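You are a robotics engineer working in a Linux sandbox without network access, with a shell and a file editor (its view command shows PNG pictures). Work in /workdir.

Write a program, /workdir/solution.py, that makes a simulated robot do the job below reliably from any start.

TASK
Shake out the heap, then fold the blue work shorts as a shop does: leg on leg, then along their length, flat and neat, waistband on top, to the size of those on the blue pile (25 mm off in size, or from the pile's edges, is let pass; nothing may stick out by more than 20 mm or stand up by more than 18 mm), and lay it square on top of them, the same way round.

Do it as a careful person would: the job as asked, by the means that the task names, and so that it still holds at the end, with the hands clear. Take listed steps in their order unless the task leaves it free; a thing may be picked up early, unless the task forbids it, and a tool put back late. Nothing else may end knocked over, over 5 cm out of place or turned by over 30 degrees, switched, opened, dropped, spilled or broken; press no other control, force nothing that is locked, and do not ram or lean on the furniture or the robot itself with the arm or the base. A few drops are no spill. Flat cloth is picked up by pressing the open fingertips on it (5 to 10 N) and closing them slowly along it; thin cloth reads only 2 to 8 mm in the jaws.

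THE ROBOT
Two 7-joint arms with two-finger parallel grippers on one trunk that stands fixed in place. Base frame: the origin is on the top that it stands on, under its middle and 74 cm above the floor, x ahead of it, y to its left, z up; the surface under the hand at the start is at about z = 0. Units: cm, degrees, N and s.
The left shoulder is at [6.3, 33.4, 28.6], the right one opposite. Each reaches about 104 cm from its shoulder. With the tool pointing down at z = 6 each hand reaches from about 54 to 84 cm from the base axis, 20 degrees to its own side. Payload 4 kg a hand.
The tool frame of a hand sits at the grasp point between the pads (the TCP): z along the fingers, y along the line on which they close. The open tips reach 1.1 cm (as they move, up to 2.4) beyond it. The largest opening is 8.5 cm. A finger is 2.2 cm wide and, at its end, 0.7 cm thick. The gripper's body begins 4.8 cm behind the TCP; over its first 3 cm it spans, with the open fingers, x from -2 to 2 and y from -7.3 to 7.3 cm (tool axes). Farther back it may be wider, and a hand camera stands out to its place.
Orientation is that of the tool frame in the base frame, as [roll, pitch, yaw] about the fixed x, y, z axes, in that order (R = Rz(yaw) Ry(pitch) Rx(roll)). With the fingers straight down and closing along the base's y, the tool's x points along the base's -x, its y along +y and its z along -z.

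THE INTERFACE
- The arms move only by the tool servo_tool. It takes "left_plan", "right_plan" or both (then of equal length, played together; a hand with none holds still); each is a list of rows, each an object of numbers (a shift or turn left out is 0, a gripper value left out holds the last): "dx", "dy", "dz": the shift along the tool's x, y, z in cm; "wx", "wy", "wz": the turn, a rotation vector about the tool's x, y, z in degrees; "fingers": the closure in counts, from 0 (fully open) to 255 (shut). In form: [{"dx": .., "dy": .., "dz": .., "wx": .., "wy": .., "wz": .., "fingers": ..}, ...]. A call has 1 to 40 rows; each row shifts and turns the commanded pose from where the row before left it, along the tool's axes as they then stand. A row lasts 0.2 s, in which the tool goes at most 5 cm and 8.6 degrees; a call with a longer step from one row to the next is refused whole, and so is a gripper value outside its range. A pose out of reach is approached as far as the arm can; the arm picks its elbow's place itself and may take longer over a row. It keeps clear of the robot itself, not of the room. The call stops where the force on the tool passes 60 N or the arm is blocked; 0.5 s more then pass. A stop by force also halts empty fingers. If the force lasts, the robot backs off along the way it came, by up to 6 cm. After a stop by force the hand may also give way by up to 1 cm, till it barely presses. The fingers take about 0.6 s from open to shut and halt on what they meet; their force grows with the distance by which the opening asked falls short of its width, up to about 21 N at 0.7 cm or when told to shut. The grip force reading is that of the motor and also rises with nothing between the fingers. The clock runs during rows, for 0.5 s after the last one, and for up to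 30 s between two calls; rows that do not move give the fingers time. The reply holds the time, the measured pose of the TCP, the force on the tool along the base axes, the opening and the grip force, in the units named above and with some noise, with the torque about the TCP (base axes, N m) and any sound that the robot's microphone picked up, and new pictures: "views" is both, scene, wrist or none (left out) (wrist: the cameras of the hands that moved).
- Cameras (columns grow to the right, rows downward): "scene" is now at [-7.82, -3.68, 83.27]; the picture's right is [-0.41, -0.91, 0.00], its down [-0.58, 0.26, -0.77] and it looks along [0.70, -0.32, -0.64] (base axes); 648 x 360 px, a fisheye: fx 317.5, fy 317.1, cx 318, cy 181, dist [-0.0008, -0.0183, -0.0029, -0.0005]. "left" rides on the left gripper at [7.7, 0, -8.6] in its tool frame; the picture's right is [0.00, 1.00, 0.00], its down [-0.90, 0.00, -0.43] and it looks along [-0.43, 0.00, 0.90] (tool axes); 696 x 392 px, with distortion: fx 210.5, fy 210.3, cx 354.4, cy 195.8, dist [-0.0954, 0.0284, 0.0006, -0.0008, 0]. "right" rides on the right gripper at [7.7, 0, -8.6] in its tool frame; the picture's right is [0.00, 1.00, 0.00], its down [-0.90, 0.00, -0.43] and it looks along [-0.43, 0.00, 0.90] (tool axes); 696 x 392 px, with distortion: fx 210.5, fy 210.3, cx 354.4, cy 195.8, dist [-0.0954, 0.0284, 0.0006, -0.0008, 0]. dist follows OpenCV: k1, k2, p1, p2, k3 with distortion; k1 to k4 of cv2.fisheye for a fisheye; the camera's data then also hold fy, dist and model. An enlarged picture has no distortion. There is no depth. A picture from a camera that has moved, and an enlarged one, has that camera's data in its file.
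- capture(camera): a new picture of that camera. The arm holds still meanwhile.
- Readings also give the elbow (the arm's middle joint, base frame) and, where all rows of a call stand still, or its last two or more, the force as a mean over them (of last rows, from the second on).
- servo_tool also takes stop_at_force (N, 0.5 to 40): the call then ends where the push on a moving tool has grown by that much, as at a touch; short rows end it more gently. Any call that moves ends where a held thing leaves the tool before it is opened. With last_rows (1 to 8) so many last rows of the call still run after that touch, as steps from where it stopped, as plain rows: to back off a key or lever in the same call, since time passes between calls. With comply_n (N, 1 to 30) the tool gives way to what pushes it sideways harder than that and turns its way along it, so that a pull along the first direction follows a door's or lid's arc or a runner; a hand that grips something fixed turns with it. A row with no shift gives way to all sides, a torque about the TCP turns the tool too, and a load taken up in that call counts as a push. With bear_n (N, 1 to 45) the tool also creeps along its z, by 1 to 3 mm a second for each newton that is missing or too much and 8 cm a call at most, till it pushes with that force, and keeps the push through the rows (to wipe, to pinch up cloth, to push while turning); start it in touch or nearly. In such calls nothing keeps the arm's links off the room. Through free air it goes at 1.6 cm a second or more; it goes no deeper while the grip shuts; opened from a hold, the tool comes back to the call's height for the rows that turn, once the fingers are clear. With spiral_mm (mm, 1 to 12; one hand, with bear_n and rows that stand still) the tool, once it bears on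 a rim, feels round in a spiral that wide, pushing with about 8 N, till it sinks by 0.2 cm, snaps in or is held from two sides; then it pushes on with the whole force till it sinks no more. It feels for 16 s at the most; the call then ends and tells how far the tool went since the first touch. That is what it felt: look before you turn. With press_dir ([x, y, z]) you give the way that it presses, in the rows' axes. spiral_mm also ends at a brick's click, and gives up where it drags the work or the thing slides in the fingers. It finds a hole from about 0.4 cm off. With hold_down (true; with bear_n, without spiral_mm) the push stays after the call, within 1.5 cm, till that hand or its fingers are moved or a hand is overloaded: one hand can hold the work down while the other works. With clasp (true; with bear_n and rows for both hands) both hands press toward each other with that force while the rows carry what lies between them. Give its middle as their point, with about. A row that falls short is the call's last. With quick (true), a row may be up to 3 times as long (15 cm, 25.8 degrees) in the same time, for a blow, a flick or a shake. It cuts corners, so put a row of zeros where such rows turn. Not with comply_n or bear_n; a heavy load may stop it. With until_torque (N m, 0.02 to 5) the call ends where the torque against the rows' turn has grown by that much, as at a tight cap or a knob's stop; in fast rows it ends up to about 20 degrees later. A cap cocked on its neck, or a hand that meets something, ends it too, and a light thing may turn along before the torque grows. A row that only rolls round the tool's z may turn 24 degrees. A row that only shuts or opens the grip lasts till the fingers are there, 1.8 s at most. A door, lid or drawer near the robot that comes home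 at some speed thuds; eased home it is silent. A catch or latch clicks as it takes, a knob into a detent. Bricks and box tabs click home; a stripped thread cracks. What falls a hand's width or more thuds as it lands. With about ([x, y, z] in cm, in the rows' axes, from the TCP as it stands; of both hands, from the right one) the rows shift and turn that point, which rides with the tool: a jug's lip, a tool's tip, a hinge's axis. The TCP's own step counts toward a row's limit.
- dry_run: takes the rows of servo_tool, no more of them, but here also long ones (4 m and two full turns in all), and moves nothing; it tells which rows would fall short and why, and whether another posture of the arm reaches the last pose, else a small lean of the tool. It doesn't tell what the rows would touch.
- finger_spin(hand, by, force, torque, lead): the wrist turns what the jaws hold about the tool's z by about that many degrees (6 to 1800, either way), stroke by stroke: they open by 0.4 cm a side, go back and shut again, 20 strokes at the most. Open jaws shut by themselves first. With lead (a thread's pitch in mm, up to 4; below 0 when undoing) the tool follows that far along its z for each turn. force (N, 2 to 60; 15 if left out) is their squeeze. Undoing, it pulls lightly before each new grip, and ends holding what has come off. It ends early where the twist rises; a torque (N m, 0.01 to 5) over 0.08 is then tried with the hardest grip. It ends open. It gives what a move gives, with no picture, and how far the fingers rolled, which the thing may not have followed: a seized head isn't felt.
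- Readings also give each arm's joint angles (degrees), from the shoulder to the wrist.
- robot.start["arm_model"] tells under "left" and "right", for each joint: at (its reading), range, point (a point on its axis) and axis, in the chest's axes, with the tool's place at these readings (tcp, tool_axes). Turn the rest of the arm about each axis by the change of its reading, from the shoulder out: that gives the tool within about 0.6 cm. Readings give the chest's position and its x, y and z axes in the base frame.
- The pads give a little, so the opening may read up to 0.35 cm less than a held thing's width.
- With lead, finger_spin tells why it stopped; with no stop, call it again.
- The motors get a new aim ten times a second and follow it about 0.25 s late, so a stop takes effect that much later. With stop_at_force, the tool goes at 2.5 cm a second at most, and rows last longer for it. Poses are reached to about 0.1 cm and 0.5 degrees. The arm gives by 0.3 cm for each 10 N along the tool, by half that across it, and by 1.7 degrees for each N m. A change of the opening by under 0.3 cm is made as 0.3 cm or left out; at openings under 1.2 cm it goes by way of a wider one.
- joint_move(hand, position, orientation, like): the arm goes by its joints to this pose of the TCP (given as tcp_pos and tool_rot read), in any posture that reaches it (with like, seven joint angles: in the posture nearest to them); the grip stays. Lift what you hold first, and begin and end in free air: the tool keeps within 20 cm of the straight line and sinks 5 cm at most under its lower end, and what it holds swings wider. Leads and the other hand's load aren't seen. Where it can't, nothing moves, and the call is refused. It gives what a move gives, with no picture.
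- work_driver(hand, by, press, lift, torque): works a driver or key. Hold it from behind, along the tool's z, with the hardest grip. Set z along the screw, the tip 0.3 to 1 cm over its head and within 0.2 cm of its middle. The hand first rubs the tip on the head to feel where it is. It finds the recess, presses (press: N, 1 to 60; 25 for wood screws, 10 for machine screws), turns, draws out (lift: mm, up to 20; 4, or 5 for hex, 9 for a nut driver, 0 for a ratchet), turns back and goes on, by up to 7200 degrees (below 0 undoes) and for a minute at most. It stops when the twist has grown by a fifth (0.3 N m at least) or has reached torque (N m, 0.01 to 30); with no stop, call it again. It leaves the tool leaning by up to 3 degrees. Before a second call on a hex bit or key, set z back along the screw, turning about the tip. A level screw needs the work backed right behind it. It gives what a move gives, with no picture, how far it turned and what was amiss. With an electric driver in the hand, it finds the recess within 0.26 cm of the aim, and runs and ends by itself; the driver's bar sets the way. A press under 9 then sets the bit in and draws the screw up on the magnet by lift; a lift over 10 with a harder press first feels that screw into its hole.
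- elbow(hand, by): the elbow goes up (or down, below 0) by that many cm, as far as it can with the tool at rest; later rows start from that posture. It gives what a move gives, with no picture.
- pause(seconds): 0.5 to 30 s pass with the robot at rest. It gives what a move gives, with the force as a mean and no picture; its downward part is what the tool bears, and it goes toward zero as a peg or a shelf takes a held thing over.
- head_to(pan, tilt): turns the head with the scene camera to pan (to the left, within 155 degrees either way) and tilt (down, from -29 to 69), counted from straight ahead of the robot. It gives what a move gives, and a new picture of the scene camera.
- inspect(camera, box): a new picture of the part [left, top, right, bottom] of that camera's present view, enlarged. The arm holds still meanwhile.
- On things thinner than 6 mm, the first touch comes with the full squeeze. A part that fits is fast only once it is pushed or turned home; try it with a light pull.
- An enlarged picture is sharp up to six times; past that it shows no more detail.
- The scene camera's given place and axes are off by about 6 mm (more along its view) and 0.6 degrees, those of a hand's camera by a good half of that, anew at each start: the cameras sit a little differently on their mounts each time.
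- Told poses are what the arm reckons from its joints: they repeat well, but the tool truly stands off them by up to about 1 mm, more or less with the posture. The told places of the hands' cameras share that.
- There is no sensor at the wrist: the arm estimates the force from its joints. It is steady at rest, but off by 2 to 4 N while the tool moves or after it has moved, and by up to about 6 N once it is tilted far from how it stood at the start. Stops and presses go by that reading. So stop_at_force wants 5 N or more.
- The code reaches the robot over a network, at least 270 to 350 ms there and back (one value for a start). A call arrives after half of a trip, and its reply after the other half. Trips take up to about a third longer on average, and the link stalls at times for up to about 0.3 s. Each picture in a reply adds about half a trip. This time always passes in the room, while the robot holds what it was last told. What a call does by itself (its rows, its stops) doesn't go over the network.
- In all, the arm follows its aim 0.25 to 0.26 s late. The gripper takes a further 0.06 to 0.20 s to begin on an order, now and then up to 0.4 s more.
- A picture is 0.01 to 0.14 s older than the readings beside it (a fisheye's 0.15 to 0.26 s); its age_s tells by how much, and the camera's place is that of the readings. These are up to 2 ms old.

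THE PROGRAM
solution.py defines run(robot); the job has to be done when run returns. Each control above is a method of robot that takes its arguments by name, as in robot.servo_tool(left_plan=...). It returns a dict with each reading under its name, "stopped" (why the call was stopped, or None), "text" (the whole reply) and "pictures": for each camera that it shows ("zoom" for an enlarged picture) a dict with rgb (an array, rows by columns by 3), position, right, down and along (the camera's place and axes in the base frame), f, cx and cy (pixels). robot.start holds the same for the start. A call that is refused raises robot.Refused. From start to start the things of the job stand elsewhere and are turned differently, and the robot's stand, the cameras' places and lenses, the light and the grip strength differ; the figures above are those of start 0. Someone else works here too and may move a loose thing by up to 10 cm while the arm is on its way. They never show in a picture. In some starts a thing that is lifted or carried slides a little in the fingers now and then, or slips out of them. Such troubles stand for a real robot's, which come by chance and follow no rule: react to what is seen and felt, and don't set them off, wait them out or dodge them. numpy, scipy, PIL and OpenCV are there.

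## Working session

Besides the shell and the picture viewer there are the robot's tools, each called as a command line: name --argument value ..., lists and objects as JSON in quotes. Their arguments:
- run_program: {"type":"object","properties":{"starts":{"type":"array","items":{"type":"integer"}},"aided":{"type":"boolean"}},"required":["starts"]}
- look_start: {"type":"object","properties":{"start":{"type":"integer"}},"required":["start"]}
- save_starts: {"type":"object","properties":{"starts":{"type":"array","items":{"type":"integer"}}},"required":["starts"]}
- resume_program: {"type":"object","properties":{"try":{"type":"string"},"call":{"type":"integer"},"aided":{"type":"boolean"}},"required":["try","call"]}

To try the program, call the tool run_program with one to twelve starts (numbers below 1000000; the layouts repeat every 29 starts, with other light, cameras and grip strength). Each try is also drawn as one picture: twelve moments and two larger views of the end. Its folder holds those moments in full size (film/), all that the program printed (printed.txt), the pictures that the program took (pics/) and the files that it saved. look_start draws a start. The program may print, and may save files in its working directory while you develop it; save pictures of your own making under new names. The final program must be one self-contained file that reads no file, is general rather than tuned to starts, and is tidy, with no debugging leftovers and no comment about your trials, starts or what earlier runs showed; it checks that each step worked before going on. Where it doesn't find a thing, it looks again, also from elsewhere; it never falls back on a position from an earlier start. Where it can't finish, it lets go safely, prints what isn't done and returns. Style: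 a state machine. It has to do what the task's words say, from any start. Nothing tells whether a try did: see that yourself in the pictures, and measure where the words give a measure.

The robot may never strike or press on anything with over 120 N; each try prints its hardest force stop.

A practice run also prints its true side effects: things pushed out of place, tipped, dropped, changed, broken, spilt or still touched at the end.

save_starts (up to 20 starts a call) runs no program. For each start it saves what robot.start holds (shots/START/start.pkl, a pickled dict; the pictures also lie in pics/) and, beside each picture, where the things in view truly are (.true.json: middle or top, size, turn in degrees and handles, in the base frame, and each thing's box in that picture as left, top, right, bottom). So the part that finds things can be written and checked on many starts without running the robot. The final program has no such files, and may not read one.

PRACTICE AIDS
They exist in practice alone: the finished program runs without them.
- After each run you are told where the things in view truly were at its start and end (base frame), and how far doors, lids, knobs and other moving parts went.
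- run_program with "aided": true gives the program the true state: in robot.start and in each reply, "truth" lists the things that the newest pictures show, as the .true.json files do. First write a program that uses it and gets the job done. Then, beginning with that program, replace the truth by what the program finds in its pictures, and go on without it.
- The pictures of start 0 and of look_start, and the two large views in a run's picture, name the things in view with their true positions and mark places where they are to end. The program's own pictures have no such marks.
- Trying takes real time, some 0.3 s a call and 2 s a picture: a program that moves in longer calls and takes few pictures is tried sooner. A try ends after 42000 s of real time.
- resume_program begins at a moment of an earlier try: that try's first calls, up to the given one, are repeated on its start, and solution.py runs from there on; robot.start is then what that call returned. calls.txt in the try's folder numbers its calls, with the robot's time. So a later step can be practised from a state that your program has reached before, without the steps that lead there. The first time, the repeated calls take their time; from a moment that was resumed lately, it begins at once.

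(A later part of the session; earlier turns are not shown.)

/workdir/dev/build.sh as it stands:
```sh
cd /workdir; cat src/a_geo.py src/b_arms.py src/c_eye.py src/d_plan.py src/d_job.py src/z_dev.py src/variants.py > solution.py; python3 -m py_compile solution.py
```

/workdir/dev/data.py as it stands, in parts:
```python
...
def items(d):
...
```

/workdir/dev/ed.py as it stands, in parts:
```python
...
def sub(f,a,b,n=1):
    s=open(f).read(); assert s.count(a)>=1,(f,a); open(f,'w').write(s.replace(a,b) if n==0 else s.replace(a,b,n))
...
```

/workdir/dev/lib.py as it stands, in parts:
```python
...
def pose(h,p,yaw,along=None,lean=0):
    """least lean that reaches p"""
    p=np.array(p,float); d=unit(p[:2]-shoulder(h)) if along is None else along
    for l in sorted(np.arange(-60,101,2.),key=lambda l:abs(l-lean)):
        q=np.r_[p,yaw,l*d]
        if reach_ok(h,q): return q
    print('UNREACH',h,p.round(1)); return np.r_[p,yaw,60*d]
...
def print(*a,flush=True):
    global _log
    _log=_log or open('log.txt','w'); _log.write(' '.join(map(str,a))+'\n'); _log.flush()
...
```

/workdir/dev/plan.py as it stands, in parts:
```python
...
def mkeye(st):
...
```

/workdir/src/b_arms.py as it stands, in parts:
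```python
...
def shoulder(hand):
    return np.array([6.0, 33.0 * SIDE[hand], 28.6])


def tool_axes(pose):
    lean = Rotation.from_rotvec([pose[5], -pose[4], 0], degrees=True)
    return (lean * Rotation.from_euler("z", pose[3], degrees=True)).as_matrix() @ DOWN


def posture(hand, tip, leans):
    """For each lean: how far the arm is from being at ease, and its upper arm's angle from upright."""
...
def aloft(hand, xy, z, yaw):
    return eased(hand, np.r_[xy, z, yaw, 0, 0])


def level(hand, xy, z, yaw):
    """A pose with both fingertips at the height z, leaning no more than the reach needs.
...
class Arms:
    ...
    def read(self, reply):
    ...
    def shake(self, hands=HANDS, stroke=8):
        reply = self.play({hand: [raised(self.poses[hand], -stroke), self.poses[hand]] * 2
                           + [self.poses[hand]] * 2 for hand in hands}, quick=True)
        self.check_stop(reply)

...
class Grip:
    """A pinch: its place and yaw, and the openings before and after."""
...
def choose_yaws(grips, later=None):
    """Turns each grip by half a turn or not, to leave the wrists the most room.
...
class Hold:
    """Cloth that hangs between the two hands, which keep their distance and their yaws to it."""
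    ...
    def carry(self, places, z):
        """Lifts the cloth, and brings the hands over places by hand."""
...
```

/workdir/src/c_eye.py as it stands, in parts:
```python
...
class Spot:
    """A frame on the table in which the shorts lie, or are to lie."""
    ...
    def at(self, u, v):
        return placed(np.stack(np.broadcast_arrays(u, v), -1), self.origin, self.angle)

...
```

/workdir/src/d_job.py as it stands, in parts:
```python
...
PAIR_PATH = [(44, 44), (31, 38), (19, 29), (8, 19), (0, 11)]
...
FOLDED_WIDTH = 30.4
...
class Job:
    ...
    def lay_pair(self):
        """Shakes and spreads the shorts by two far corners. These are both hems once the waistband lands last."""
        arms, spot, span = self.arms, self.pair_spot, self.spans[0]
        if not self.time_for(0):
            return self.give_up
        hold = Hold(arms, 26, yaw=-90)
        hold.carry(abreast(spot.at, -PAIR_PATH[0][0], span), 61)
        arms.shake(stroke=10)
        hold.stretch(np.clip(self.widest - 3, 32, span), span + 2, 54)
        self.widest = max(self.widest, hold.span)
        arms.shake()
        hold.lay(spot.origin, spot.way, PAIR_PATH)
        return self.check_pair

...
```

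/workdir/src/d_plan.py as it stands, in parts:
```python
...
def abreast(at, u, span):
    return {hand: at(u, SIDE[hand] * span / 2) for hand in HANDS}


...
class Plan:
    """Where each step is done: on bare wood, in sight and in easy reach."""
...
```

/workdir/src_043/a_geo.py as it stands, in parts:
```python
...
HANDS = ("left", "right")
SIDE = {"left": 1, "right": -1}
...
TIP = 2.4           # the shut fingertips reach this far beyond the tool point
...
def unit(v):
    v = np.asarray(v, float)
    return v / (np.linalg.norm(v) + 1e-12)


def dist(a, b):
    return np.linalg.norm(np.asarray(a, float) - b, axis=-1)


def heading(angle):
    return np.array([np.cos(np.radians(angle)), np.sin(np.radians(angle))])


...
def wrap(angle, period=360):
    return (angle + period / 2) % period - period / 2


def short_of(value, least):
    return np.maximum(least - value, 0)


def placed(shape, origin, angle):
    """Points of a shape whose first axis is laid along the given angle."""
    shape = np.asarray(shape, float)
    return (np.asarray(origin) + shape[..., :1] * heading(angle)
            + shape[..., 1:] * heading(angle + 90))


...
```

```bash
cd /workdir; cat src/c_eye.py
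```

```text
# ---------------------------------------------------------------- seeing

class View:
    """One picture seen from above: where it shows cloth, and what it can't show.

    Dark rods cover what lies behind them; behind white ones, only what is dark counts as cloth.
    """

    def __init__(self, picture, tone, z, dark_rods, white_rods=()):
        self.picture, self.z = picture, z
        self.light = np.log(picture["rgb"].astype("f4").mean(-1) + 10)
        blue, seen = plan_blueness(picture, z)
        post = (GRID[..., 0] < 12) & (abs(GRID[..., 1]) < 40)
        self.covered = ~seen | post | shadow(picture, dark_rods, z)
        self.hidden = self.covered | shadow(picture, white_rods, z)
        bluish = (blue > tone - 0.075) & (blue < tone + 0.1) & ~self.covered
        light, sure = self.light_at(GRID), bluish & ~self.hidden
        dark = light < (np.median(light[sure]) + 0.35 if sure.any() else 0)
        bluish = opened(sure | bluish & dark, 0.5)
        self.cloth = grown(opened(bluish & (blue > tone - 0.04), 0.5), 1.0) & bluish

    def light_at(self, points):
        return sample(self.picture, self.light, lifted(points, self.z))[0]

    def cloth_at(self, points):
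        return value_at(self.cloth.astype("f4"), points) > 0.5

    def seam(self, line, normals, offsets):
        """How plainly a thin dark seam runs beside a line, for each of its points and each offset."""
        step, rim = offsets[1] - offsets[0], 14
        wider = offsets[0] + step * np.arange(-rim, len(offsets) + rim)
        strip = self.light_at(line[:, None] + wider[:, None] * normals[:, None])
        along, across = np.meshgrid(RES * np.arange(-10, 11), step * np.arange(-rim, rim + 1), indexing="ij")
        best = 0
        for slope in np.arange(-0.16, 0.17, 0.08):
            x = (across - slope * along) / 0.15
            kernel = (x * x - 1) * np.exp(-x * x / 2 - along ** 2 / 3.4)
            kernel -= kernel.mean(1, keepdims=True)
            best = np.maximum(best, cv2.filter2D(strip, -1, 2 * kernel / abs(kernel).sum()))
        return best[:, rim:-rim]


class Eye:
    """The cameras, and what they have found of the table and the pile."""

    TILT = 52

    def __init__(self, robot, arms):
        self.robot, self.arms = robot, arms
        self.error = np.zeros(6)
        self.pile = None

    def aim(self, pan):
        self.wide = self.arms.read(self.robot.head_to(pan=pan, tilt=self.TILT))["pictures"]["scene"]

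    def enlarged(self, camera, wide, points):
        """A new picture of the part of a camera's wide one that holds the points."""
        pixels, _ = project(wide, np.asarray(points, float))
        size = wide["rgb"].shape[1::-1]
        box = np.r_[np.clip(pixels.min(0), 0, np.subtract(size, 20)), np.clip(pixels.max(0), 20, size)]
        reply = self.robot.inspect(camera=camera, box=[int(edge) for edge in box])
        seen_truth(reply)  #DEV
        return reply["pictures"]["zoom"]

    def calibrate(self):
        """Finds how the head camera sits, by looking at the shut jaws in known places."""
        sightings = []
        for x, y, z in ((34, 15, 12), (54, 24, 16)):
            poses = {}
            for hand in HANDS:
                tip = np.array([x, y * SIDE[hand], z], float)
                away = unit((tip - self.wide["position"])[:2])
                poses[hand] = np.r_[tip, bearing(away), -25 * away]
            self.arms.move(poses, poses, poses, fingers=255)
            for hand in HANDS:
                close = self.enlarged("scene", self.wide, poses[hand][:3] + 7 * np.r_[np.eye(3), -np.eye(3)])
                sightings.append(find_pads(close, self.arms.tcp(hand), self.arms.axes(hand)))
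        sightings = [pair for pair in sightings if pair is not None]
        if sightings:
            self.error = camera_error(self.wide, sightings)
        log('calib', len(sightings), self.error.round(2))  #DEV

    def survey(self):
        """Finds the table and the colour of the cloth."""
        self.backdrop = corrected(self.wide, self.error)
        wood, self.tone = tones(self.backdrop)
        hidden = self.head_view(self.wide, 0).hidden
        self.table = filled(find_table(self.backdrop, wood, hidden))
        self.on_wood = depth(self.table)
        self.in_sight = depth(self.table & ~hidden)

    def head_view(self, picture, z):
        return View(corrected(picture, self.error), self.tone, z, self.arms.grippers(), self.arms.links())

    def view(self, z=0.5):
        """A new view of the whole table."""
        reply = self.robot.capture(camera="scene")
        seen_truth(reply)  #DEV
        return self.head_view(reply["pictures"]["scene"], z)

    def around(self, points, margin, z=0.5):
        """A new, enlarged view of some places."""
        points = np.reshape(points, (-1, 1, 2)) + margin * np.r_[np.eye(2), -np.eye(2)]
        return self.head_view(self.enlarged("scene", self.wide, lifted(points.reshape(-1, 2), 0)), z)

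    def from_hand(self, point, z):
        """A view of some cloth from above, by the camera of the nearer hand."""
        arms = self.arms
        hand = min(HANDS, key=lambda hand: dist(point, shoulder(hand)[:2]))
        out = bearing(point - shoulder(hand)[:2])
        pose = min((aloft(hand, point - back * heading(out), 35, out) for back in range(0, 26, 2)),
                   key=lambda pose: dist(pose[:2] + (35 - z) * np.tan(np.radians(pose[4:])), point))
        arms.move(*arms.swing(arms.lift(20, [hand]), {hand: pose}), {hand: pose}, fingers=0)
        wide = self.robot.capture(camera=hand)["pictures"][hand]
        picture = self.enlarged(hand, wide, lifted(point + 25 * heading(np.arange(0, 360, 30)).T, z))
        tone = float(np.median(plan_blueness(picture, z)[0][dist(GRID, point) < 5]))
        view = View(picture, tone, z, arms.fingers(hand))
        arms.withdraw([hand])
        return view

    def search(self, find, z):
        """What find(view) finds, if need be with the head turned aside; or None."""
        found = find(self.view(z))
        for pan in (-25, 25):
            if found is None:
                self.aim(pan)
                found = find(self.view(z))
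                self.aim(0)
        return found

    def pieces(self, mask, least):
        """The parts of a mask that lie on the table, largest first."""
        return [part for part in blobs(mask, least) if area(part & self.table) > 0.3 * area(part)]

    def pile_in(self, view):
        """The pile's centre and angle, if some piece of cloth in a view has its outline; or None."""
        parts = self.pieces(view.cloth & ~view.hidden, 250)
        if self.pile is not None:
            parts = [part for part in parts if dist(GRID[part].mean(0), self.pile[0]) < 16]
        misfit, centre, angle = find_pile(view.picture, parts, view.hidden)
        log('pile', round(misfit, 3), np.round(centre, 1), round(angle, 1))  #DEV
        return (centre, angle) if misfit < 0.16 else None

    def note_pile(self, pile):
        self.pile = pile
        shape = placed(FOLDED, *pile)
        self.pile_top = filled(shape)
        self.pile_mask = grown(self.pile_top | filled(cast(self.wide, lifted(shape, PILE_TOP), 0)), 1.5)
        self.off_pile = -depth(self.pile_mask)
        self.room = np.minimum(self.in_sight, self.off_pile)

    def find_pile(self):
        """Looks for the pile with the head, and else with a hand over each piece of cloth."""
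        pile = self.search(self.pile_in, PILE_TOP)
        if pile is None:
            for part in self.pieces(self.view(PILE_TOP).cloth, 250):
                pile = pile or self.pile_in(self.from_hand(GRID[part].mean(0), PILE_TOP))
        if pile is None:
            raise Setback("the pile isn't in sight")
        self.note_pile(pile)

    def look_at_pile(self):
        """Looks closely where the pile now is; the hands must be free."""
        view = self.around([self.pile[0]], 30, PILE_TOP)
        pile = self.pile_in(view)
        if pile is None or area(self.pile_top & view.hidden) > 0.08 * area(self.pile_top):
            view = self.from_hand((pile or self.pile)[0], PILE_TOP)
            pile = self.pile_in(view) or pile
            show('pile', view, None, poly=placed(FOLDED, *(pile or self.pile)), z=PILE_TOP)  #DEV
        if pile is not None:
            self.note_pile(pile)

    def pile_moved(self, view):
        """Whether a view shows bare table where the pile was, and the pile elsewhere; that place is then noted."""
        bare = opened(self.pile_top & ~view.cloth & ~view.hidden, 1.2)
        pile = self.pile_in(view) if area(bare) > 50 else None
        if pile is None or abs(wrap(pile[1] - self.pile[1])) > 45 or dist(pile[0], self.pile[0]) < 2:
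            return False
        self.note_pile(pile)
        return True

    def free(self, points, margin):
        """Whether points all lie on the table, in sight and off the pile."""
        return bool(np.all(value_at(self.in_sight, points) > margin - 1.5)
                    and np.all(value_at(self.off_pile, points) > margin))

    def within_reach(self, grip):
        """Whether a pinch is well on the table, with both fingertips beside the pile."""
        return self.free(grip.place, 2) and value_at(self.off_pile, grip.tips()).min() > 0.3

    def shorts_in(self, view):
        """The largest piece of cloth beside the pile in a view, or None."""
        beside = view.cloth & ~self.pile_mask
        parts = self.pieces(opened(beside, 0.75), 25)
        return binary_fill_holes(grown(parts[0], 1.0) & beside) if parts else None

    def shorts(self, view):
        """The shorts in a view, as far as they lie beside the pile."""
        mask = self.shorts_in(view)
        if mask is None:
            raise Setback("the shorts aren't where they were laid")
        return mask

    def shorts_uncut(self, view):
        """The shorts in a view, together with the pile if they touch it."""
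        beside = self.shorts(view)
        return binary_fill_holes(max(blobs(opened(view.cloth, 0.75), 20), key=lambda part: area(part & beside)))

    def hanging_length(self, view, hand):
        """How far the cloth hangs down from a hand, seen on an upright plane through it."""
        picture, (x, y, top) = view.picture, self.arms.poses[hand][:3]
        across = heading(bearing((x, y) - picture["position"][:2]) + 90)
        heights, offsets = np.arange(8, top - 22, 0.5), np.arange(-12, 12.1, 0.5)
        plane = np.array([lifted((x, y) + offsets[:, None] * across, z) for z in heights])
        now, before = (sample(p, blueness(p), plane)[0] for p in (picture, self.backdrop))
        behind = cast(picture, plane, 0)
        wood = (value_at(self.on_wood, behind) > 1) & (behind[..., 0] < CORNER[0])
        cloth = ((abs(now - self.tone) < 0.06) & (wood | (before < now - 0.05))
                 & (value_at(self.off_pile, behind) > 0))
        rows = np.flatnonzero(cv2.erode(cloth.astype("u1"), np.ones((3, 3))).any(1))
        return float(top - heights[rows[0]]) if len(rows) else 28.0


# ---------------------------------------------------------------- reading the shorts

class Spot:
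    """A frame on the table in which the shorts lie, or are to lie."""

    def __init__(self, origin, angle, cost=0.0):
        self.origin, self.angle, self.cost = origin, float(angle), cost
        self.way = heading(angle)

    def at(self, u, v):
        return placed(np.stack(np.broadcast_arrays(u, v), -1), self.origin, self.angle)

    def local(self, points):
        return local(points, self.origin, self.angle)


def between(corners):
    """The middle of the line between corners by hand, the angle that is square to it, and its length."""
    left, right = corners["left"], corners["right"]
    return (left + right) / 2, bearing(left - right) - 90, dist(left, right)


def front(points, along):
    """The middling least first coordinate of the points, over steps along the second axis."""
    return float(np.median([points[abs(points[:, 1] - v) < 0.3, 0].min(initial=99) for v in along]))


def tail_grip(mask, way, keen, light=False):
    """A pinch at the corner of the cloth that points a given way; a light one takes the top layer alone.

    A right-angled corner counts as lying keen cm farther out than it does.
    """
    kernel = disc(4).astype("f4")
    cover = cv2.filter2D(mask.astype("f4"), -1, kernel / kernel.sum())
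    points = GRID[mask]
    apex = points[(points @ way - 4 * keen * np.maximum(cover[mask], 0.2)).argmax()]
    inward = unit(points[dist(points, apex) < 6].mean(0) - apex)
    inset, opening = (3.6, LIGHT_PINCH) if light else (2.4, 6.0)
    return Grip(apex + inset * inward, bearing(inward), opening)


class Band:
    """The longest straight piece of waistband, known by its seam, along the border of some cloth.

    The cloth runs on from it roughly along the given angle. It is whole if it
    ends in corners that are the waist's width apart.
    """

    def __init__(self, view, mask, ignored, angle):
        rim, normals = border(mask)
        plain = median_filter(view.seam(rim, normals, np.arange(3.2, 6.1, 0.08)).max(1), 9, mode="wrap")
        marked = (plain > 0.035) & (value_at((ignored | grown(view.covered, 2)).astype("f4"), rim) < 0.5)
        best = np.zeros(len(rim), bool)
        for way in heading(angle + np.arange(-40, 41, 5)).T:
            facing = marked & (normals @ way > 0.88)
            for u in np.unique(np.round(rim[facing] @ way)):
                best = max(best, facing & (abs(rim @ way - u) < 2), key=np.sum)
        self.length = float(dist(rim, np.roll(rim, 1, 0))[best].sum())
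        self.corners, self.whole = {}, False
        log('band', round(self.length, 1))  #DEV
        if self.length < 8:
            return
        facing = np.degrees(np.arctan2(normals[:, 1], normals[:, 0]))
        turn = wrap(np.roll(facing, -10) - np.roll(facing, 10))
        way, points, turns = unit(normals[best].mean(0)), GRID[mask], []
        for hand in HANDS:
            out = SIDE[hand] * heading(bearing(way) + 90)
            end = (np.where(best, rim @ out, -np.inf).argmax() + np.arange(-24, 25)) % len(rim)
            sharpest = end[turn[end].argmax()]
            near = points[dist(points, rim[sharpest]).argsort()[:150]]
            self.corners[hand] = near[(near @ (out - way)).argmax()]
            turns.append(turn[sharpest])
        self.middle, self.angle, width = between(self.corners)
        least = WAIST - (5.1 if min(turns) > 65 else 3.1 if min(turns) > 48 else 1.1)
        self.whole = self.length > 20 and least < width < WAIST + 2.6
        log('  width %.1f turns %s off %.0f whole %s' % (width, np.round(turns), wrap(self.angle - angle), self.whole))  #DEV


def waist_corners(mask, spot):
    """The corners by hand of a waistband that was let go at a spot's origin; or None."""
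    points, corners = spot.local(GRID[mask]), {}
    for hand in HANDS:
        near = points[dist(points, (-1.3, SIDE[hand] * (WAIST / 2 - 0.5))) < 4]
        if not len(near):
            return None
        corners[hand] = spot.at(*near[(near @ (-1, SIDE[hand])).argmax()])
    return corners


def band_seam(view, spot):
    """How plain the seam across a halved waist is, and how far from the spot's origin its two ends run."""
    vs, us = np.arange(3, 15.1, RES), np.arange(1.5, 12, 0.08)
    plain = view.seam(spot.at(0, vs), np.tile(spot.way, (len(vs), 1)), us)
    plain = cv2.dilate(plain, np.ones((1, 5)))
    return max((np.median(plain[np.arange(len(vs)), np.linspace(a, b, len(vs)).round().astype(int)]), us[a], us[b])
               for a in range(0, len(us), 2) for b in range(max(a - 40, 0), min(a + 41, len(us)), 2))


def gap_at(view, spot, u, v):
    """The middle and the width of the bare wood that lies near v across a spot at u."""
    vs = v + np.arange(-12, 12.1, RES)
    cloth = view.cloth_at(spot.at(u, vs))
    bare = vs[~cloth & (abs(vs - v) < 4)]
    if len(bare) < 2:
        return v, 0.0
    inside = bare[abs(bare - v).argmin()]
    right, left = vs[cloth & (vs < inside)].max(initial=vs[0]), vs[cloth & (vs > inside)].min(initial=vs[-1])
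    return (right + left) / 2, left - right


def leg_ends(view, spot):
    """Where the gap between two open legs runs, and how far from the waist each ends beside it; or None."""
    v, width = gap_at(view, spot, 36, 0)
    if not 0 < width < 13 or abs(v) > 4 or gap_at(view, spot, 21, v)[1] > 0:
        return None
    us, ends = np.arange(36, 52, RES), []
    for side in (-1, 1):
        lanes = v + side * (width / 2 + np.arange(2.5, 5.6, 0.5))
        bare = ~view.cloth_at(spot.at(us[:, None], lanes))
        ends.append(float(np.median(us[np.r_[bare[:-1], [lanes == lanes]].argmax(0)])))
    return v, ends
```

```bash
cd /workdir; cat dev/mock.py; cat dev/ed.py; cat dev/plan.py; nproc
```

```text
"""Kinematic stand-in: checks row limits, reach and code paths with drawn pictures."""
import sys,os,pickle,glob,inspect as I; sys.path.insert(0,'/workdir/dev'); import cam
st=int(sys.argv[1]); d=f'/tmp/mock_start{st}'; os.makedirs(d,exist_ok=True); os.chdir(d)
for f in glob.glob('*.jpg'): os.remove(f)
exec(open('/workdir/solution.py').read())
TB=pickle.load(open('/workdir/dev/tables.pkl','rb'))[st%29]; PL=pickle.load(open('/workdir/dev/piles.pkl','rb'))[st%29]
wide=cam.load(sorted(glob.glob(f'/workdir/runs/0[01]*_start{st%29}/pics/005_scene.png'))[-1])
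exec(open('/workdir/dev/fake.py').read()); _D['st']=st
class Refused(Exception): pass
class Robot:
    Refused=Refused
    def __init__(s):
        s.p={h:np.array([40.,30*SIDE[h],30]) for h in HANDS}; s.R={h:DOWN.copy() for h in HANDS}; s.w=dict.fromkeys(HANDS,8.5); s.t=0; s.start=s.rep(); s.taut=iter([56]*40)
    def rep(s,**k):
        r={'time':round(s.t,1),'stopped':None,'text':'','pictures':{},**k}
        for h in HANDS:
            r[h+'_tcp_pos']=s.p[h].tolist(); r[h+'_tool_rot']=Rotation.from_matrix(s.R[h]).as_euler('xyz',degrees=True).tolist(); r[h+'_width']=s.w[h]; r[h+'_ft_force']=[0,0,0]; r[h+'_joint angles']=[-SIDE[h]*bearing(s.p[h]-shoulder(h)),0,0,0,0,0,0]
            w=s.p[h]-31*s.R[h][:,2]-shoulder(h); D=np.linalg.norm(w); e=np.arctan2(w[2],np.hypot(*w[:2]))+np.arccos(np.clip((42.1**2+D*D-31.4**2)/(2*42.1*D),-1,1))
            r[h+'_elbow']=shoulder(h)+42.1*np.r_[np.cos(e)*unit(w[:2]),np.sin(e)]
        return r
    def servo_tool(s,left_plan=None,right_plan=None,quick=False,stop_at_force=None,**k):
        P={h:p for h,p in (('left',left_plan),('right',right_plan)) if p}; n={len(p) for p in P.values()}; assert len(n)==1 and 1<=min(n)<=40,n
        lim=next(s.taut) if stop_at_force else 999; worst=0; gap=99; roll=0
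        for i in range(min(n)):
            for h,p in P.items():
                r=p[i]; dd=np.array([r.get(x,0) for x in ('dx','dy','dz')]); w=np.array([r.get(x,0) for x in ('wx','wy','wz')]); m=3 if quick else 1
                assert np.linalg.norm(dd)<=5*m and np.linalg.norm(w)<=8.6*m,(i,h,dd,w)
                s.p[h]=s.p[h]+s.R[h]@dd; s.R[h]=s.R[h]@Rotation.from_rotvec(w,degrees=True).as_matrix()
                if 'fingers' in r: assert 0<=r['fingers']<=255; s.w[h]=max(0.8,8.5*(1-r['fingers']/255))
                a=s.R[h][:,2]; worst=max(worst,float(posture(h,s.p[h]+TIP*a,np.degrees(np.arccos(np.clip(-a[2],-1,1)))*unit(a[:2]))[0]))
                out=bearing(s.p[h]-31*a-shoulder(h)); x=s.R[h][:,0]; lean=np.degrees(np.arccos(np.clip(-a[2],-1,1)))*unit(a[:2]); yw=bearing((tool_axes([0,0,0,0,*lean])@DOWN).T@x)
                roll=max(roll,abs(wrap(yw-out)))
            s.t+=0.2
            A=Arms.__new__(Arms); A.reply=s.rep(); pts={h:[(x,r) for a,b,r in A.links()[4*k:4*k+4]+A.grippers()[3*k:3*k+3] for x in np.linspace(a,b,6)] for k,h in enumerate(HANDS)}
            gap=min(gap,min(dist(x,y)-r-q for x,r in pts['left'] for y,q in pts['right']))
            if dist(s.p['left'],s.p['right'])>lim: break
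        if worst>1 or gap<2 or roll>135: log('  MOCK strain %.1f gap %.1f roll %.0f'%(worst,gap,roll),[f.function for f in I.stack()[2:5]],s.p['left'].round(),s.p['right'].round())
        s.t+=0.9; return s.rep()
    def joint_move(s,hand,position,orientation,like=None):
        s.p[hand]=np.array(position); s.R[hand]=Rotation.from_euler('xyz',orientation,degrees=True).as_matrix(); s.t+=6; return s.rep()
    def draw(s,p): return drawn(p,TB,(np.array(PL[:2]),PL[2]))
    def elbow(s,hand,by): return s.rep()
    def head_to(s,pan,tilt): return s.rep(pictures={'scene':s.draw(wide)})
    def capture(s,camera):
        if camera=='scene': return s.rep(pictures={camera:s.draw(wide)})
        R=s.R[camera]; p=dict(rgb=np.zeros((392,696,3),'u1'),position=s.p[camera]+R@[7.7,0,-8.6],right=R@[0,1,0],down=R@[-.9,0,-.43],along=R@[-.43,0,.9],f=210,cx=348,cy=196)
        s.hp=p; return s.rep(pictures={camera:s.draw(p)})
    def inspect(s,camera,box):
        assert box[2]>box[0] and box[3]>box[1]
        if camera!='scene': return {'pictures':{'zoom':s.draw(dict(s.hp,rgb=np.zeros((784,1392,3),'u1'),f=420,cx=696,cy=392))}}
        r=cam.ray(wide,[[(box[0]+box[2])/2,(box[1]+box[3])/2],[box[0],box[1]]]); a=r[0]; rt=unit(np.cross(wide['down'],a))
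        p=dict(rgb=np.zeros((648,648,3),'u1'),position=np.array(wide['position']),along=a,right=rt,down=np.cross(a,rt),f=324*317/(max(box[2]-box[0],box[3]-box[1])/2),cx=324,cy=324)
        return {'pictures':{'zoom':s.draw(p)}}
_D['truth']={'own_corners':[[0,0,0]]*4,'neck':[0,0,0],'top_z':0,'lies_open':0,'corners':[[0,0,0]]*4}
run(Robot()); print(st,open('log.txt').read() if len(sys.argv)>2 else ''.join(l for l in open('log.txt') if l.startswith(('plan','  MOCK','SETB','Trace','NOTE','pair ','apex'))))
J='/workdir/src/d_job.py'; B='/workdir/src/b_arms.py'; P='/workdir/src/d_plan.py'; Z='/workdir/src/z_dev.py'; C='/workdir/src/c_eye.py'; A='/workdir/src/a_geo.py'
def sub(f,a,b,n=1):
    s=open(f).read(); assert s.count(a)>=1,(f,a); open(f,'w').write(s.replace(a,b) if n==0 else s.replace(a,b,n))
def cut(f,a,b,new):
    s=open(f).read(); i=s.index(a); j=s.index(b,i); open(f,'w').write(s[:i]+new+s[j:])
import sys,pickle,time; sys.path.insert(0,'/workdir/dev'); import lay
exec(open('/workdir/solution.py').read())
def log(*a): print(st,*a)
class E: pass
def mkeye(st):
    e=E(); T=lay.TB.get(st,np.array([(-20,-40),(lay.PL[st][0]+19,-40),(lay.PL[st][0]+19,40),(-20,40.)])); e.wide={'position':np.array([-8,0,83.])}
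    limbs=[]
    for h in HANDS:
        s=SIDE[h]; top=shoulder(h); el=np.array([18,42*s,68.]); w=np.array([40,56*s,59.]); t=np.array([40,56*s,28.])
        limbs+=[(top*[1,1,0],top,6),(top,el,7),(el,w,6),(w,t,5.5)]
    hid=shadow(e.wide,limbs,0)|((GRID[...,0]<12)&(abs(GRID[...,1])<40)); tb=filled(T); e.on_wood=depth(tb); e.in_sight=depth(tb&~hid)
    e.pile=lay.PL[st][:2],lay.PL[st][2]; sh=placed(FOLDED,*e.pile); e.pile_mask=grown(filled(sh)|filled(cast(e.wide,lifted(sh,3.2),0)),1.5); e.off_pile=-depth(e.pile_mask); e.room=np.minimum(e.in_sight,e.off_pile); lay.TB[st]=T
    return e
if __name__=='__main__':
  ims=[]
  for st in map(int,sys.argv[1:]):
    e=mkeye(st); t=time.time(); p=Plan(e); im=cv2.resize(lay.base(st),None,fx=1.5,fy=1.5)
    def P(pts,s,col,closed=True): cv2.polylines(im,[(lay.px(placed(pts,s.origin,s.angle))*1.5).astype('i4')],closed,col,1,cv2.LINE_AA)
    for h in HANDS: P([(8,3),(0,0),(8,-3),(0,0),(50,0)],p.tail[h],(90,90,90),False)
    P([(0,26),(-32,19),(-32,-19),(0,-26)],p.pair,(0,0,255),False); P([(-44,26),(-44,-26)],p.pair,(120,120,255),False)
    P([(0,19),(26,27),(45,29),(45,4),(26,0),(45,-4),(45,-29),(26,-27),(0,-19)],p.open,(255,0,200)); P(HALVED,p.halved,(0,110,0))
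    ims.append(im)
  print(time.time()-t)
  while len(ims)%4: ims.append(ims[0]*0)
  cv2.imwrite('/workdir/dev/m.png',np.vstack([np.hstack(ims[i:i+4]) for i in range(0,len(ims),4)]))
2
```

```bash
cd /workdir; cat > /tmp/uh.py <<'E'
import sys; sys.argv=['x']; exec(open('/workdir/dev/plan.py').read().split("if __name__")[0])
def log(*a): pass
def strain(h,xy,z):
    p=aloft(h,xy,z,0); return float(posture(h,p[:3],p[4:])[0]), np.hypot(*p[4:])
for st in (0,3,5,9,12,19,20,22,25):
    e=mkeye(st); p=Plan(e); s=p.pair
    print(st,'pair',s.origin,s.angle,'open',p.open.origin,p.open.angle,'halved',p.halved.origin,p.halved.angle,'pile',np.round(e.pile[0]),round(e.pile[1]))
    m=s.at(-44,0)
    for z in (61,57):
      out=[]
      for x in (0,30,35,40,45):
        c=np.array([max(m[0],x),m[1]])
        out.append('%s %s'%(c.round(),[np.round(strain(h,c+SIDE[h]*13*heading(s.angle+90),z),0).tolist() for h in HANDS]))
      print('   ',z,' | '.join(out))
E
python3 /tmp/uh.py
```

```text
0 pair [ 71. -21.] 15.0 open [ 27.5 -18. ] 45.0 halved [ 27.5 -18. ] 25.0 pile [ 68. -14.] 57
    61 [ 28. -32.] [[0.0, 35.0], [1.0, 25.0]] | [ 30. -32.] [[0.0, 36.0], [0.0, 26.0]] | [ 35. -32.] [[0.0, 38.0], [0.0, 26.0]] | [ 40. -32.] [[0.0, 40.0], [0.0, 25.0]] | [ 45. -32.] [[0.0, 43.0], [0.0, 26.0]]
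    57 [ 28. -32.] [[0.0, 29.0], [0.0, 21.0]] | [ 30. -32.] [[0.0, 29.0], [0.0, 20.0]] | [ 35. -32.] [[0.0, 32.0], [0.0, 19.0]] | [ 40. -32.] [[0.0, 34.0], [0.0, 19.0]] | [ 45. -32.] [[0.0, 37.0], [0.0, 20.0]]
3 pair [ 75.5 -16.5] 0.0 open [26.   7.5] -35.0 halved [ 20.  -13.5] -35.0 pile [62. 25.] 93
    61 [ 32. -16.] [[0.0, 26.0], [3.0, 24.0]] | [ 32. -16.] [[0.0, 26.0], [3.0, 24.0]] | [ 35. -16.] [[0.0, 27.0], [0.0, 26.0]] | [ 40. -16.] [[0.0, 29.0], [0.0, 26.0]] | [ 45. -16.] [[0.0, 32.0], [0.0, 25.0]]
    57 [ 32. -16.] [[0.0, 20.0], [1.0, 20.0]] | [ 32. -16.] [[0.0, 20.0], [1.0, 20.0]] | [ 35. -16.] [[0.0, 21.0], [0.0, 20.0]] | [ 40. -16.] [[0.0, 22.0], [0.0, 19.0]] | [ 45. -16.] [[0.0, 26.0], [0.0, 19.0]]
5 pair [ 75.5 -16.5] 0.0 open [26.   7.5] -25.0 halved [ 20.  -13.5] -30.0 pile [63. 23.] 81
    61 [ 32. -16.] [[0.0, 26.0], [3.0, 24.0]] | [ 32. -16.] [[0.0, 26.0], [3.0, 24.0]] | [ 35. -16.] [[0.0, 27.0], [0.0, 26.0]] | [ 40. -16.] [[0.0, 29.0], [0.0, 26.0]] | [ 45. -16.] [[0.0, 32.0], [0.0, 25.0]]
    57 [ 32. -16.] [[0.0, 20.0], [1.0, 20.0]] | [ 32. -16.] [[0.0, 20.0], [1.0, 20.0]] | [ 35. -16.] [[0.0, 21.0], [0.0, 20.0]] | [ 40. -16.] [[0.0, 22.0], [0.0, 19.0]] | [ 45. -16.] [[0.0, 26.0], [0.0, 19.0]]
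9 pair [ 72.5 -13.5] 15.0 open [ 24.5 -13.5] 25.0 halved [ 26. -21.] 15.0 pile [ 73. -23.] 44
    61 [ 30. -25.] [[0.0, 29.0], [1.0, 25.0]] | [ 30. -25.] [[0.0, 29.0], [1.0, 25.0]] | [ 35. -25.] [[0.0, 31.0], [0.0, 26.0]] | [ 40. -25.] [[0.0, 34.0], [0.0, 25.0]] | [ 45. -25.] [[0.0, 37.0], [0.0, 26.0]]
    57 [ 30. -25.] [[0.0, 22.0], [0.0, 21.0]] | [ 30. -25.] [[0.0, 22.0], [0.0, 21.0]] | [ 35. -25.] [[0.0, 24.0], [0.0, 20.0]] | [ 40. -25.] [[0.0, 27.0], [0.0, 19.0]] | [ 45. -25.] [[0.0, 30.0], [0.0, 20.0]]
12 pair [ 66.5 -16.5] 10.0 open [32.  10.5] -75.0 halved [ 15.5 -12. ] -70.0 pile [62. -7.] 43
    61 [ 23. -24.] [[0.0, 27.0], [7.0, 20.0]] | [ 30. -24.] [[0.0, 28.0], [2.0, 24.0]] | [ 35. -24.] [[0.0, 31.0], [0.0, 26.0]] | [ 40. -24.] [[0.0, 33.0], [0.0, 25.0]] | [ 45. -24.] [[0.0, 36.0], [0.0, 26.0]]
    57 [ 23. -24.] [[0.0, 21.0], [4.0, 16.0]] | [ 30. -24.] [[0.0, 22.0], [0.0, 21.0]] | [ 35. -24.] [[0.0, 24.0], [0.0, 20.0]] | [ 40. -24.] [[0.0, 27.0], [0.0, 19.0]] | [ 45. -24.] [[0.0, 30.0], [0.0, 20.0]]
19 pair [77.  28.5] 10.0 open [27.5  3. ] 45.0 halved [42.5 -9. ] 45.0 pile [29. 60.] 135
    61 [34. 21.] [[3.0, 23.0], [0.0, 30.0]] | [34. 21.] [[3.0, 23.0], [0.0, 30.0]] | [35. 21.] [[2.0, 24.0], [0.0, 31.0]] | [40. 21.] [[0.0, 26.0], [0.0, 34.0]] | [45. 21.] [[0.0, 25.0], [0.0, 37.0]]
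    57 [34. 21.] [[1.0, 20.0], [0.0, 23.0]] | [34. 21.] [[1.0, 20.0], [0.0, 23.0]] | [35. 21.] [[0.0, 21.0], [0.0, 24.0]] | [40. 21.] [[0.0, 20.0], [0.0, 27.0]] | [45. 21.] [[0.0, 19.0], [0.0, 31.0]]
20 pair [ 63.5 -25.5] 5.0 open [32.   4.5] -75.0 halved [14.  19.5] -60.0 pile [ 59. -16.] 47
    61 [ 20. -29.] [[0.0, 30.0], [8.0, 18.0]] | [ 30. -29.] [[0.0, 33.0], [2.0, 24.0]] | [ 35. -29.] [[0.0, 36.0], [0.0, 26.0]] | [ 40. -29.] [[0.0, 38.0], [0.0, 25.0]] | [ 45. -29.] [[0.0, 41.0], [0.0, 26.0]]
    57 [ 20. -29.] [[0.0, 23.0], [6.0, 14.0]] | [ 30. -29.] [[0.0, 27.0], [0.0, 21.0]] | [ 35. -29.] [[0.0, 29.0], [0.0, 20.0]] | [ 40. -29.] [[0.0, 32.0], [0.0, 19.0]] | [ 45. -29.] [[0.0, 35.0], [0.0, 20.0]]
22 pair [ 71. -24.] 10.0 open [ 27.5 -18. ] 45.0 halved [ 27.5 -19.5] 25.0 pile [ 70. -16.] 60
    61 [ 28. -32.] [[0.0, 34.0], [2.0, 24.0]] | [ 30. -32.] [[0.0, 35.0], [1.0, 25.0]] | [ 35. -32.] [[0.0, 37.0], [0.0, 26.0]] | [ 40. -32.] [[0.0, 40.0], [0.0, 25.0]] | [ 45. -32.] [[0.0, 42.0], [0.0, 26.0]]
    57 [ 28. -32.] [[0.0, 28.0], [0.0, 21.0]] | [ 30. -32.] [[0.0, 29.0], [0.0, 20.0]] | [ 35. -32.] [[0.0, 31.0], [0.0, 19.0]] | [ 40. -32.] [[0.0, 34.0], [0.0, 19.0]] | [ 45. -32.] [[0.0, 37.0], [0.0, 20.0]]
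25 pair [74.  16.5] -20.0 open [27.5 -3. ] 45.0 halved [ 42.5 -15. ] 45.0 pile [29. 53.] 150
    61 [33. 32.] [[0.0, 26.0], [0.0, 36.0]] | [33. 32.] [[0.0, 26.0], [0.0, 36.0]] | [35. 32.] [[0.0, 26.0], [0.0, 37.0]] | [40. 32.] [[0.0, 25.0], [0.0, 39.0]] | [45. 32.] [[0.0, 26.0], [0.0, 42.0]]
    57 [33. 32.] [[0.0, 19.0], [0.0, 30.0]] | [33. 32.] [[0.0, 19.0], [0.0, 30.0]] | [35. 32.] [[0.0, 19.0], [0.0, 31.0]] | [40. 32.] [[0.0, 19.0], [0.0, 33.0]] | [45. 32.] [[0.0, 20.0], [0.0, 36.0]]
```

```bash
cd /workdir; cat > /tmp/e1.py <<'E'
exec(open('/workdir/dev/ed.py').read())
sub(J,'''        hold = Hold(arms, 26, yaw=-90)
        hold.carry(abreast(spot.at, -PAIR_PATH[0][0], span), 61)
        arms.shake(stroke=10)
''','''        hold, back = Hold(arms, 26, yaw=-90), PAIR_PATH[0][0]
        start = spot.at(-back, 0)
        hold.carry(abreast(spot.at, short_of(start[0], 38) - back, span), 60)
        arms.shake(stroke=10)
        hold.middle = start
''')
E
python3 /tmp/e1.py; sh dev/build.sh; cat > /tmp/cf.py <<'E'
import sys; sts=list(map(int,sys.argv[1:])); sys.argv=['x']; exec(open('/workdir/dev/plan.py').read().split("if __name__")[0])
def log(*a): pass
def rods(h,pose):
    R=tool_axes(pose); tcp=pose[:3]-TIP*R[:,2]; w=tcp-31*R[:,2]; d=w-shoulder(h); D=np.linalg.norm(d); e=np.arctan2(d[2],np.hypot(*d[:2]))+np.arccos(np.clip((42.1**2+D*D-31.4**2)/(2*42.1*D),-1,1))
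    el=shoulder(h)+42.1*np.r_[np.cos(e)*unit(d[:2]),np.sin(e)]; top=shoulder(h); palm=tcp-9*R[:,2]
    return dict(base=(top*[1,1,0],top,4.7),upper=(top,el,4.7),fore=(el,w,4.5),wrist=(w,tcp-18*R[:,2],4.2),grip=(tcp-18*R[:,2],palm,4),cam=(palm,palm+8*R[:,0],2.5))
def gap(P):
    L,R=rods('left',P['left']),rods('right',P['right'])
    return min((round(float(dist(np.linspace(a,b,12)[:,None],np.linspace(c,d,12)).min()-r-q),1),n,m) for n,(a,b,r) in L.items() for m,(c,d,q) in R.items())
for st in sts:
    e=mkeye(st); p=Plan(e); s=p.halved
    print(st,'halved',s.origin,s.angle,round(s.cost,1),'pile',np.round(e.pile[0]),round(e.pile[1]))
    goal=Spot(placed((-FOLDED_WIDTH / 2, 13.4), *e.pile), e.pile[1]-90)
    marks={'left':(26,22.9),'right':(26,3.6)}
    places={h:goal.at(m[0]-2,m[1]) for h,m in marks.items()}
    g=choose_yaws({h:Grip(s.at(*m),s.angle+90,6.3) for h,m in marks.items()},places)
    P={h:level(h,g[h].place,1,g[h].yaw) for h in HANDS}
    print('   pinch',{h:P[h].round().tolist() for h in HANDS},gap(P))
    turn=wrap(goal.angle-s.angle); way=goal.way
    for back,z in ((35,37),(30,37),(30,30),(25,25),(13,15),(0,5)):
        P={h:(aloft if z>6 else level)(h,places[h]-back*way,z,g[h].yaw+turn) for h in HANDS}
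        print('   ',back,z,{h:P[h].round().tolist() for h in HANDS},gap(P),[round(float(posture(h,P[h][:3],P[h][4:])[0]),1) for h in HANDS])
E
python3 /tmp/cf.py 12 19 25 20 0 3
```

```text
12 halved [ 15.5 -12. ] -70.0 16.0 pile [62. -7.] 43
   pinch {'left': [46.0, -29.0, 1.0, 20.0, 3.0, -5.0], 'right': [28.0, -35.0, 1.0, 20.0, -14.0, -5.0]} (1.5, 'fore', 'fore')
    35 37 {'left': [51.0, 16.0, 37.0, 43.0, 0.0, 0.0], 'right': [37.0, 3.0, 37.0, 43.0, 0.0, 0.0]} (4.8, 'grip', 'cam') [0.0, 0.0]
    30 37 {'left': [54.0, 13.0, 37.0, 43.0, 0.0, 0.0], 'right': [40.0, -0.0, 37.0, 43.0, 0.0, 0.0]} (4.8, 'grip', 'cam') [0.0, 0.0]
    30 30 {'left': [54.0, 13.0, 30.0, 43.0, 0.0, 0.0], 'right': [40.0, -0.0, 30.0, 43.0, 0.0, 0.0]} (4.8, 'grip', 'cam') [0.0, 0.0]
    25 25 {'left': [58.0, 9.0, 25.0, 43.0, 0.0, 0.0], 'right': [43.0, -4.0, 25.0, 43.0, 0.0, 0.0]} (4.8, 'grip', 'cam') [0.0, 0.0]
    13 15 {'left': [66.0, 0.0, 15.0, 43.0, 1.0, -0.0], 'right': [52.0, -13.0, 15.0, 43.0, 0.0, 0.0]} (4.7, 'grip', 'cam') [0.0, 0.0]
    0 5 {'left': [75.0, -9.0, 5.0, 43.0, 16.0, -10.0], 'right': [61.0, -22.0, 5.0, 43.0, 0.0, 0.0]} (4.4, 'grip', 'cam') [0.0, 0.0]
19 halved [42.5 -9. ] 45.0 0.0 pile [29. 60.] 135
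   pinch {'left': [45.0, 26.0, 1.0, 135.0, 0.0, 0.0], 'right': [58.0, 12.0, 1.0, 135.0, 0.0, 0.0]} (4.8, 'grip', 'cam')
    35 37 {'left': [6.0, 48.0, 37.0, 135.0, -0.0, -19.0], 'right': [20.0, 34.0, 37.0, 135.0, 4.0, 19.0]} (2.0, 'upper', 'cam') [0.0, 0.0]
    30 37 {'left': [10.0, 51.0, 37.0, 135.0, -4.0, -20.0], 'right': [23.0, 38.0, 37.0, 135.0, 6.0, 24.0]} (4.8, 'upper', 'cam') [0.0, 0.0]
    30 30 {'left': [10.0, 51.0, 30.0, 135.0, -6.0, -30.0], 'right': [23.0, 38.0, 30.0, 135.0, 4.0, 18.0]} (3.8, 'upper', 'cam') [0.0, 0.0]
    25 25 {'left': [13.0, 55.0, 25.0, 135.0, -6.0, -20.0], 'right': [27.0, 41.0, 25.0, 135.0, 6.0, 21.0]} (8.4, 'upper', 'cam') [0.0, 0.0]
    13 15 {'left': [22.0, 63.0, 15.0, 135.0, 0.0, 0.0], 'right': [35.0, 50.0, 15.0, 135.0, 11.0, 32.0]} (9.1, 'grip', 'cam') [0.0, 0.0]
    0 5 {'left': [31.0, 72.0, 5.0, 135.0, 0.0, 0.0], 'right': [44.0, 59.0, 6.0, 135.0, 24.0, 57.0]} (12.7, 'grip', 'cam') [0.0, 0.0]
25 halved [ 42.5 -15. ] 45.0 0.2 pile [29. 53.] 150
   pinch {'left': [45.0, 20.0, 1.0, -45.0, 0.0, 0.0], 'right': [58.0, 6.0, 1.0, -45.0, 0.0, 0.0]} (4.8, 'cam', 'grip')
    35 37 {'left': [10.0, 35.0, 37.0, -30.0, 81.0, 49.0], 'right': [27.0, 26.0, 37.0, -30.0, 3.0, 9.0]} (17.5, 'cam', 'grip') [0.9, 0.0]
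    30 37 {'left': [13.0, 40.0, 37.0, -30.0, -10.0, -10.0], 'right': [29.0, 30.0, 37.0, -30.0, 6.0, 16.0]} (6.2, 'cam', 'grip') [0.0, 0.0]
    30 30 {'left': [13.0, 40.0, 30.0, -30.0, -31.0, -32.0], 'right': [29.0, 30.0, 30.0, -30.0, 3.0, 9.0]} (7.7, 'cam', 'grip') [0.0, 0.0]
    25 25 {'left': [15.0, 44.0, 25.0, -30.0, -21.0, -26.0], 'right': [32.0, 34.0, 25.0, -30.0, 5.0, 13.0]} (7.6, 'cam', 'grip') [0.0, 0.0]
    13 15 {'left': [21.0, 54.0, 15.0, -30.0, -3.0, -4.0], 'right': [38.0, 45.0, 15.0, -30.0, 11.0, 26.0]} (7.1, 'cam', 'grip') [0.0, 0.0]
    0 5 {'left': [28.0, 66.0, 5.0, -30.0, 0.0, 0.0], 'right': [44.0, 56.0, 6.0, -30.0, 21.0, 49.0]} (9.3, 'cam', 'grip') [0.0, 0.0]
20 halved [14.  19.5] -60.0 25.5 pile [ 59. -16.] 47
   pinch {'left': [47.0, 8.0, 1.0, 30.0, 0.0, 0.0], 'right': [30.0, -1.0, 1.0, 30.0, 0.0, 0.0]} (4.8, 'grip', 'cam')
    35 37 {'left': [46.0, 7.0, 37.0, 47.0, 0.0, 0.0], 'right': [33.0, -8.0, 37.0, 47.0, -1.0, -1.0]} (4.4, 'grip', 'cam') [0.0, 0.0]
    30 37 {'left': [50.0, 3.0, 37.0, 47.0, 0.0, 0.0], 'right': [37.0, -11.0, 37.0, 47.0, -1.0, -1.0]} (4.6, 'grip', 'cam') [0.0, 0.0]
    30 30 {'left': [50.0, 3.0, 30.0, 47.0, 0.0, 0.0], 'right': [37.0, -11.0, 30.0, 47.0, 0.0, 0.0]} (4.8, 'grip', 'cam') [0.0, 0.0]
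    25 25 {'left': [53.0, -0.0, 25.0, 47.0, 0.0, 0.0], 'right': [40.0, -14.0, 25.0, 47.0, 0.0, 0.0]} (4.8, 'grip', 'cam') [0.0, 0.0]
    13 15 {'left': [62.0, -8.0, 15.0, 47.0, 3.0, -2.0], 'right': [49.0, -23.0, 15.0, 47.0, 0.0, 0.0]} (4.7, 'grip', 'cam') [0.0, 0.0]
    0 5 {'left': [72.0, -17.0, 5.0, 47.0, 18.0, -14.0], 'right': [58.0, -31.0, 5.0, 47.0, 0.0, 0.0]} (5.3, 'grip', 'cam') [0.0, 0.0]
0 halved [ 27.5 -18. ] 25.0 3.7 pile [ 68. -14.] 57
   pinch {'left': [41.0, 14.0, 1.0, -65.0, 0.0, 0.0], 'right': [50.0, -4.0, 1.0, -65.0, 0.0, 0.0]} (4.8, 'cam', 'grip')
    35 37 {'left': [52.0, 5.0, 37.0, -123.0, 0.0, 0.0], 'right': [41.0, -11.0, 37.0, -123.0, 0.0, 0.0]} (4.8, 'cam', 'grip') [0.0, 0.0]
    30 37 {'left': [56.0, 3.0, 37.0, -123.0, 3.0, -2.0], 'right': [45.0, -13.0, 37.0, -123.0, 0.0, 0.0]} (4.8, 'cam', 'grip') [0.0, 0.0]
    30 30 {'left': [56.0, 3.0, 30.0, -123.0, 0.0, 0.0], 'right': [45.0, -13.0, 30.0, -123.0, 0.0, 0.0]} (4.8, 'cam', 'grip') [0.0, 0.0]
    25 25 {'left': [60.0, 0.0, 25.0, -123.0, 0.0, 0.0], 'right': [50.0, -16.0, 25.0, -123.0, 0.0, 0.0]} (4.8, 'cam', 'grip') [0.0, 0.0]
    13 15 {'left': [70.0, -7.0, 15.0, -123.0, 11.0, -7.0], 'right': [60.0, -23.0, 15.0, -123.0, 0.0, 0.0]} (5.0, 'cam', 'grip') [0.0, 0.0]
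    0 5 {'left': [81.0, -14.0, 6.0, -123.0, 28.0, -17.0], 'right': [70.0, -30.0, 5.0, -123.0, 0.0, 0.0]} (6.3, 'cam', 'grip') [0.0, 0.0]
3 halved [ 20.  -13.5] -35.0 0.4 pile [62. 25.] 93
   pinch {'left': [54.0, -10.0, 1.0, 55.0, 0.0, 0.0], 'right': [43.0, -25.0, 1.0, 55.0, 0.0, 0.0]} (4.8, 'grip', 'cam')
    35 37 {'left': [37.0, 32.0, 37.0, 93.0, -12.0, 0.0], 'right': [38.0, 13.0, 37.0, 93.0, 0.0, 0.0]} (4.8, 'grip', 'cam') [0.0, 0.0]
    30 37 {'left': [42.0, 32.0, 37.0, 93.0, -4.0, 0.0], 'right': [43.0, 13.0, 37.0, 93.0, 3.0, 3.0]} (5.4, 'grip', 'cam') [0.0, 0.0]
    30 30 {'left': [42.0, 32.0, 30.0, 93.0, -2.0, 0.0], 'right': [43.0, 13.0, 30.0, 93.0, 0.0, 0.0]} (4.8, 'grip', 'cam') [0.0, 0.0]
    25 25 {'left': [47.0, 32.0, 25.0, 93.0, 0.0, 0.0], 'right': [48.0, 13.0, 25.0, 93.0, 0.0, 0.0]} (4.8, 'grip', 'cam') [0.0, 0.0]
    13 15 {'left': [59.0, 33.0, 15.0, 93.0, 0.0, 0.0], 'right': [60.0, 14.0, 15.0, 93.0, 5.0, 5.0]} (5.7, 'grip', 'cam') [0.0, 0.0]
    0 5 {'left': [72.0, 34.0, 5.0, 93.0, 0.0, 0.0], 'right': [73.0, 14.0, 5.0, 93.0, 17.0, 12.0]} (7.6, 'grip', 'cam') [0.0, 0.0]
```

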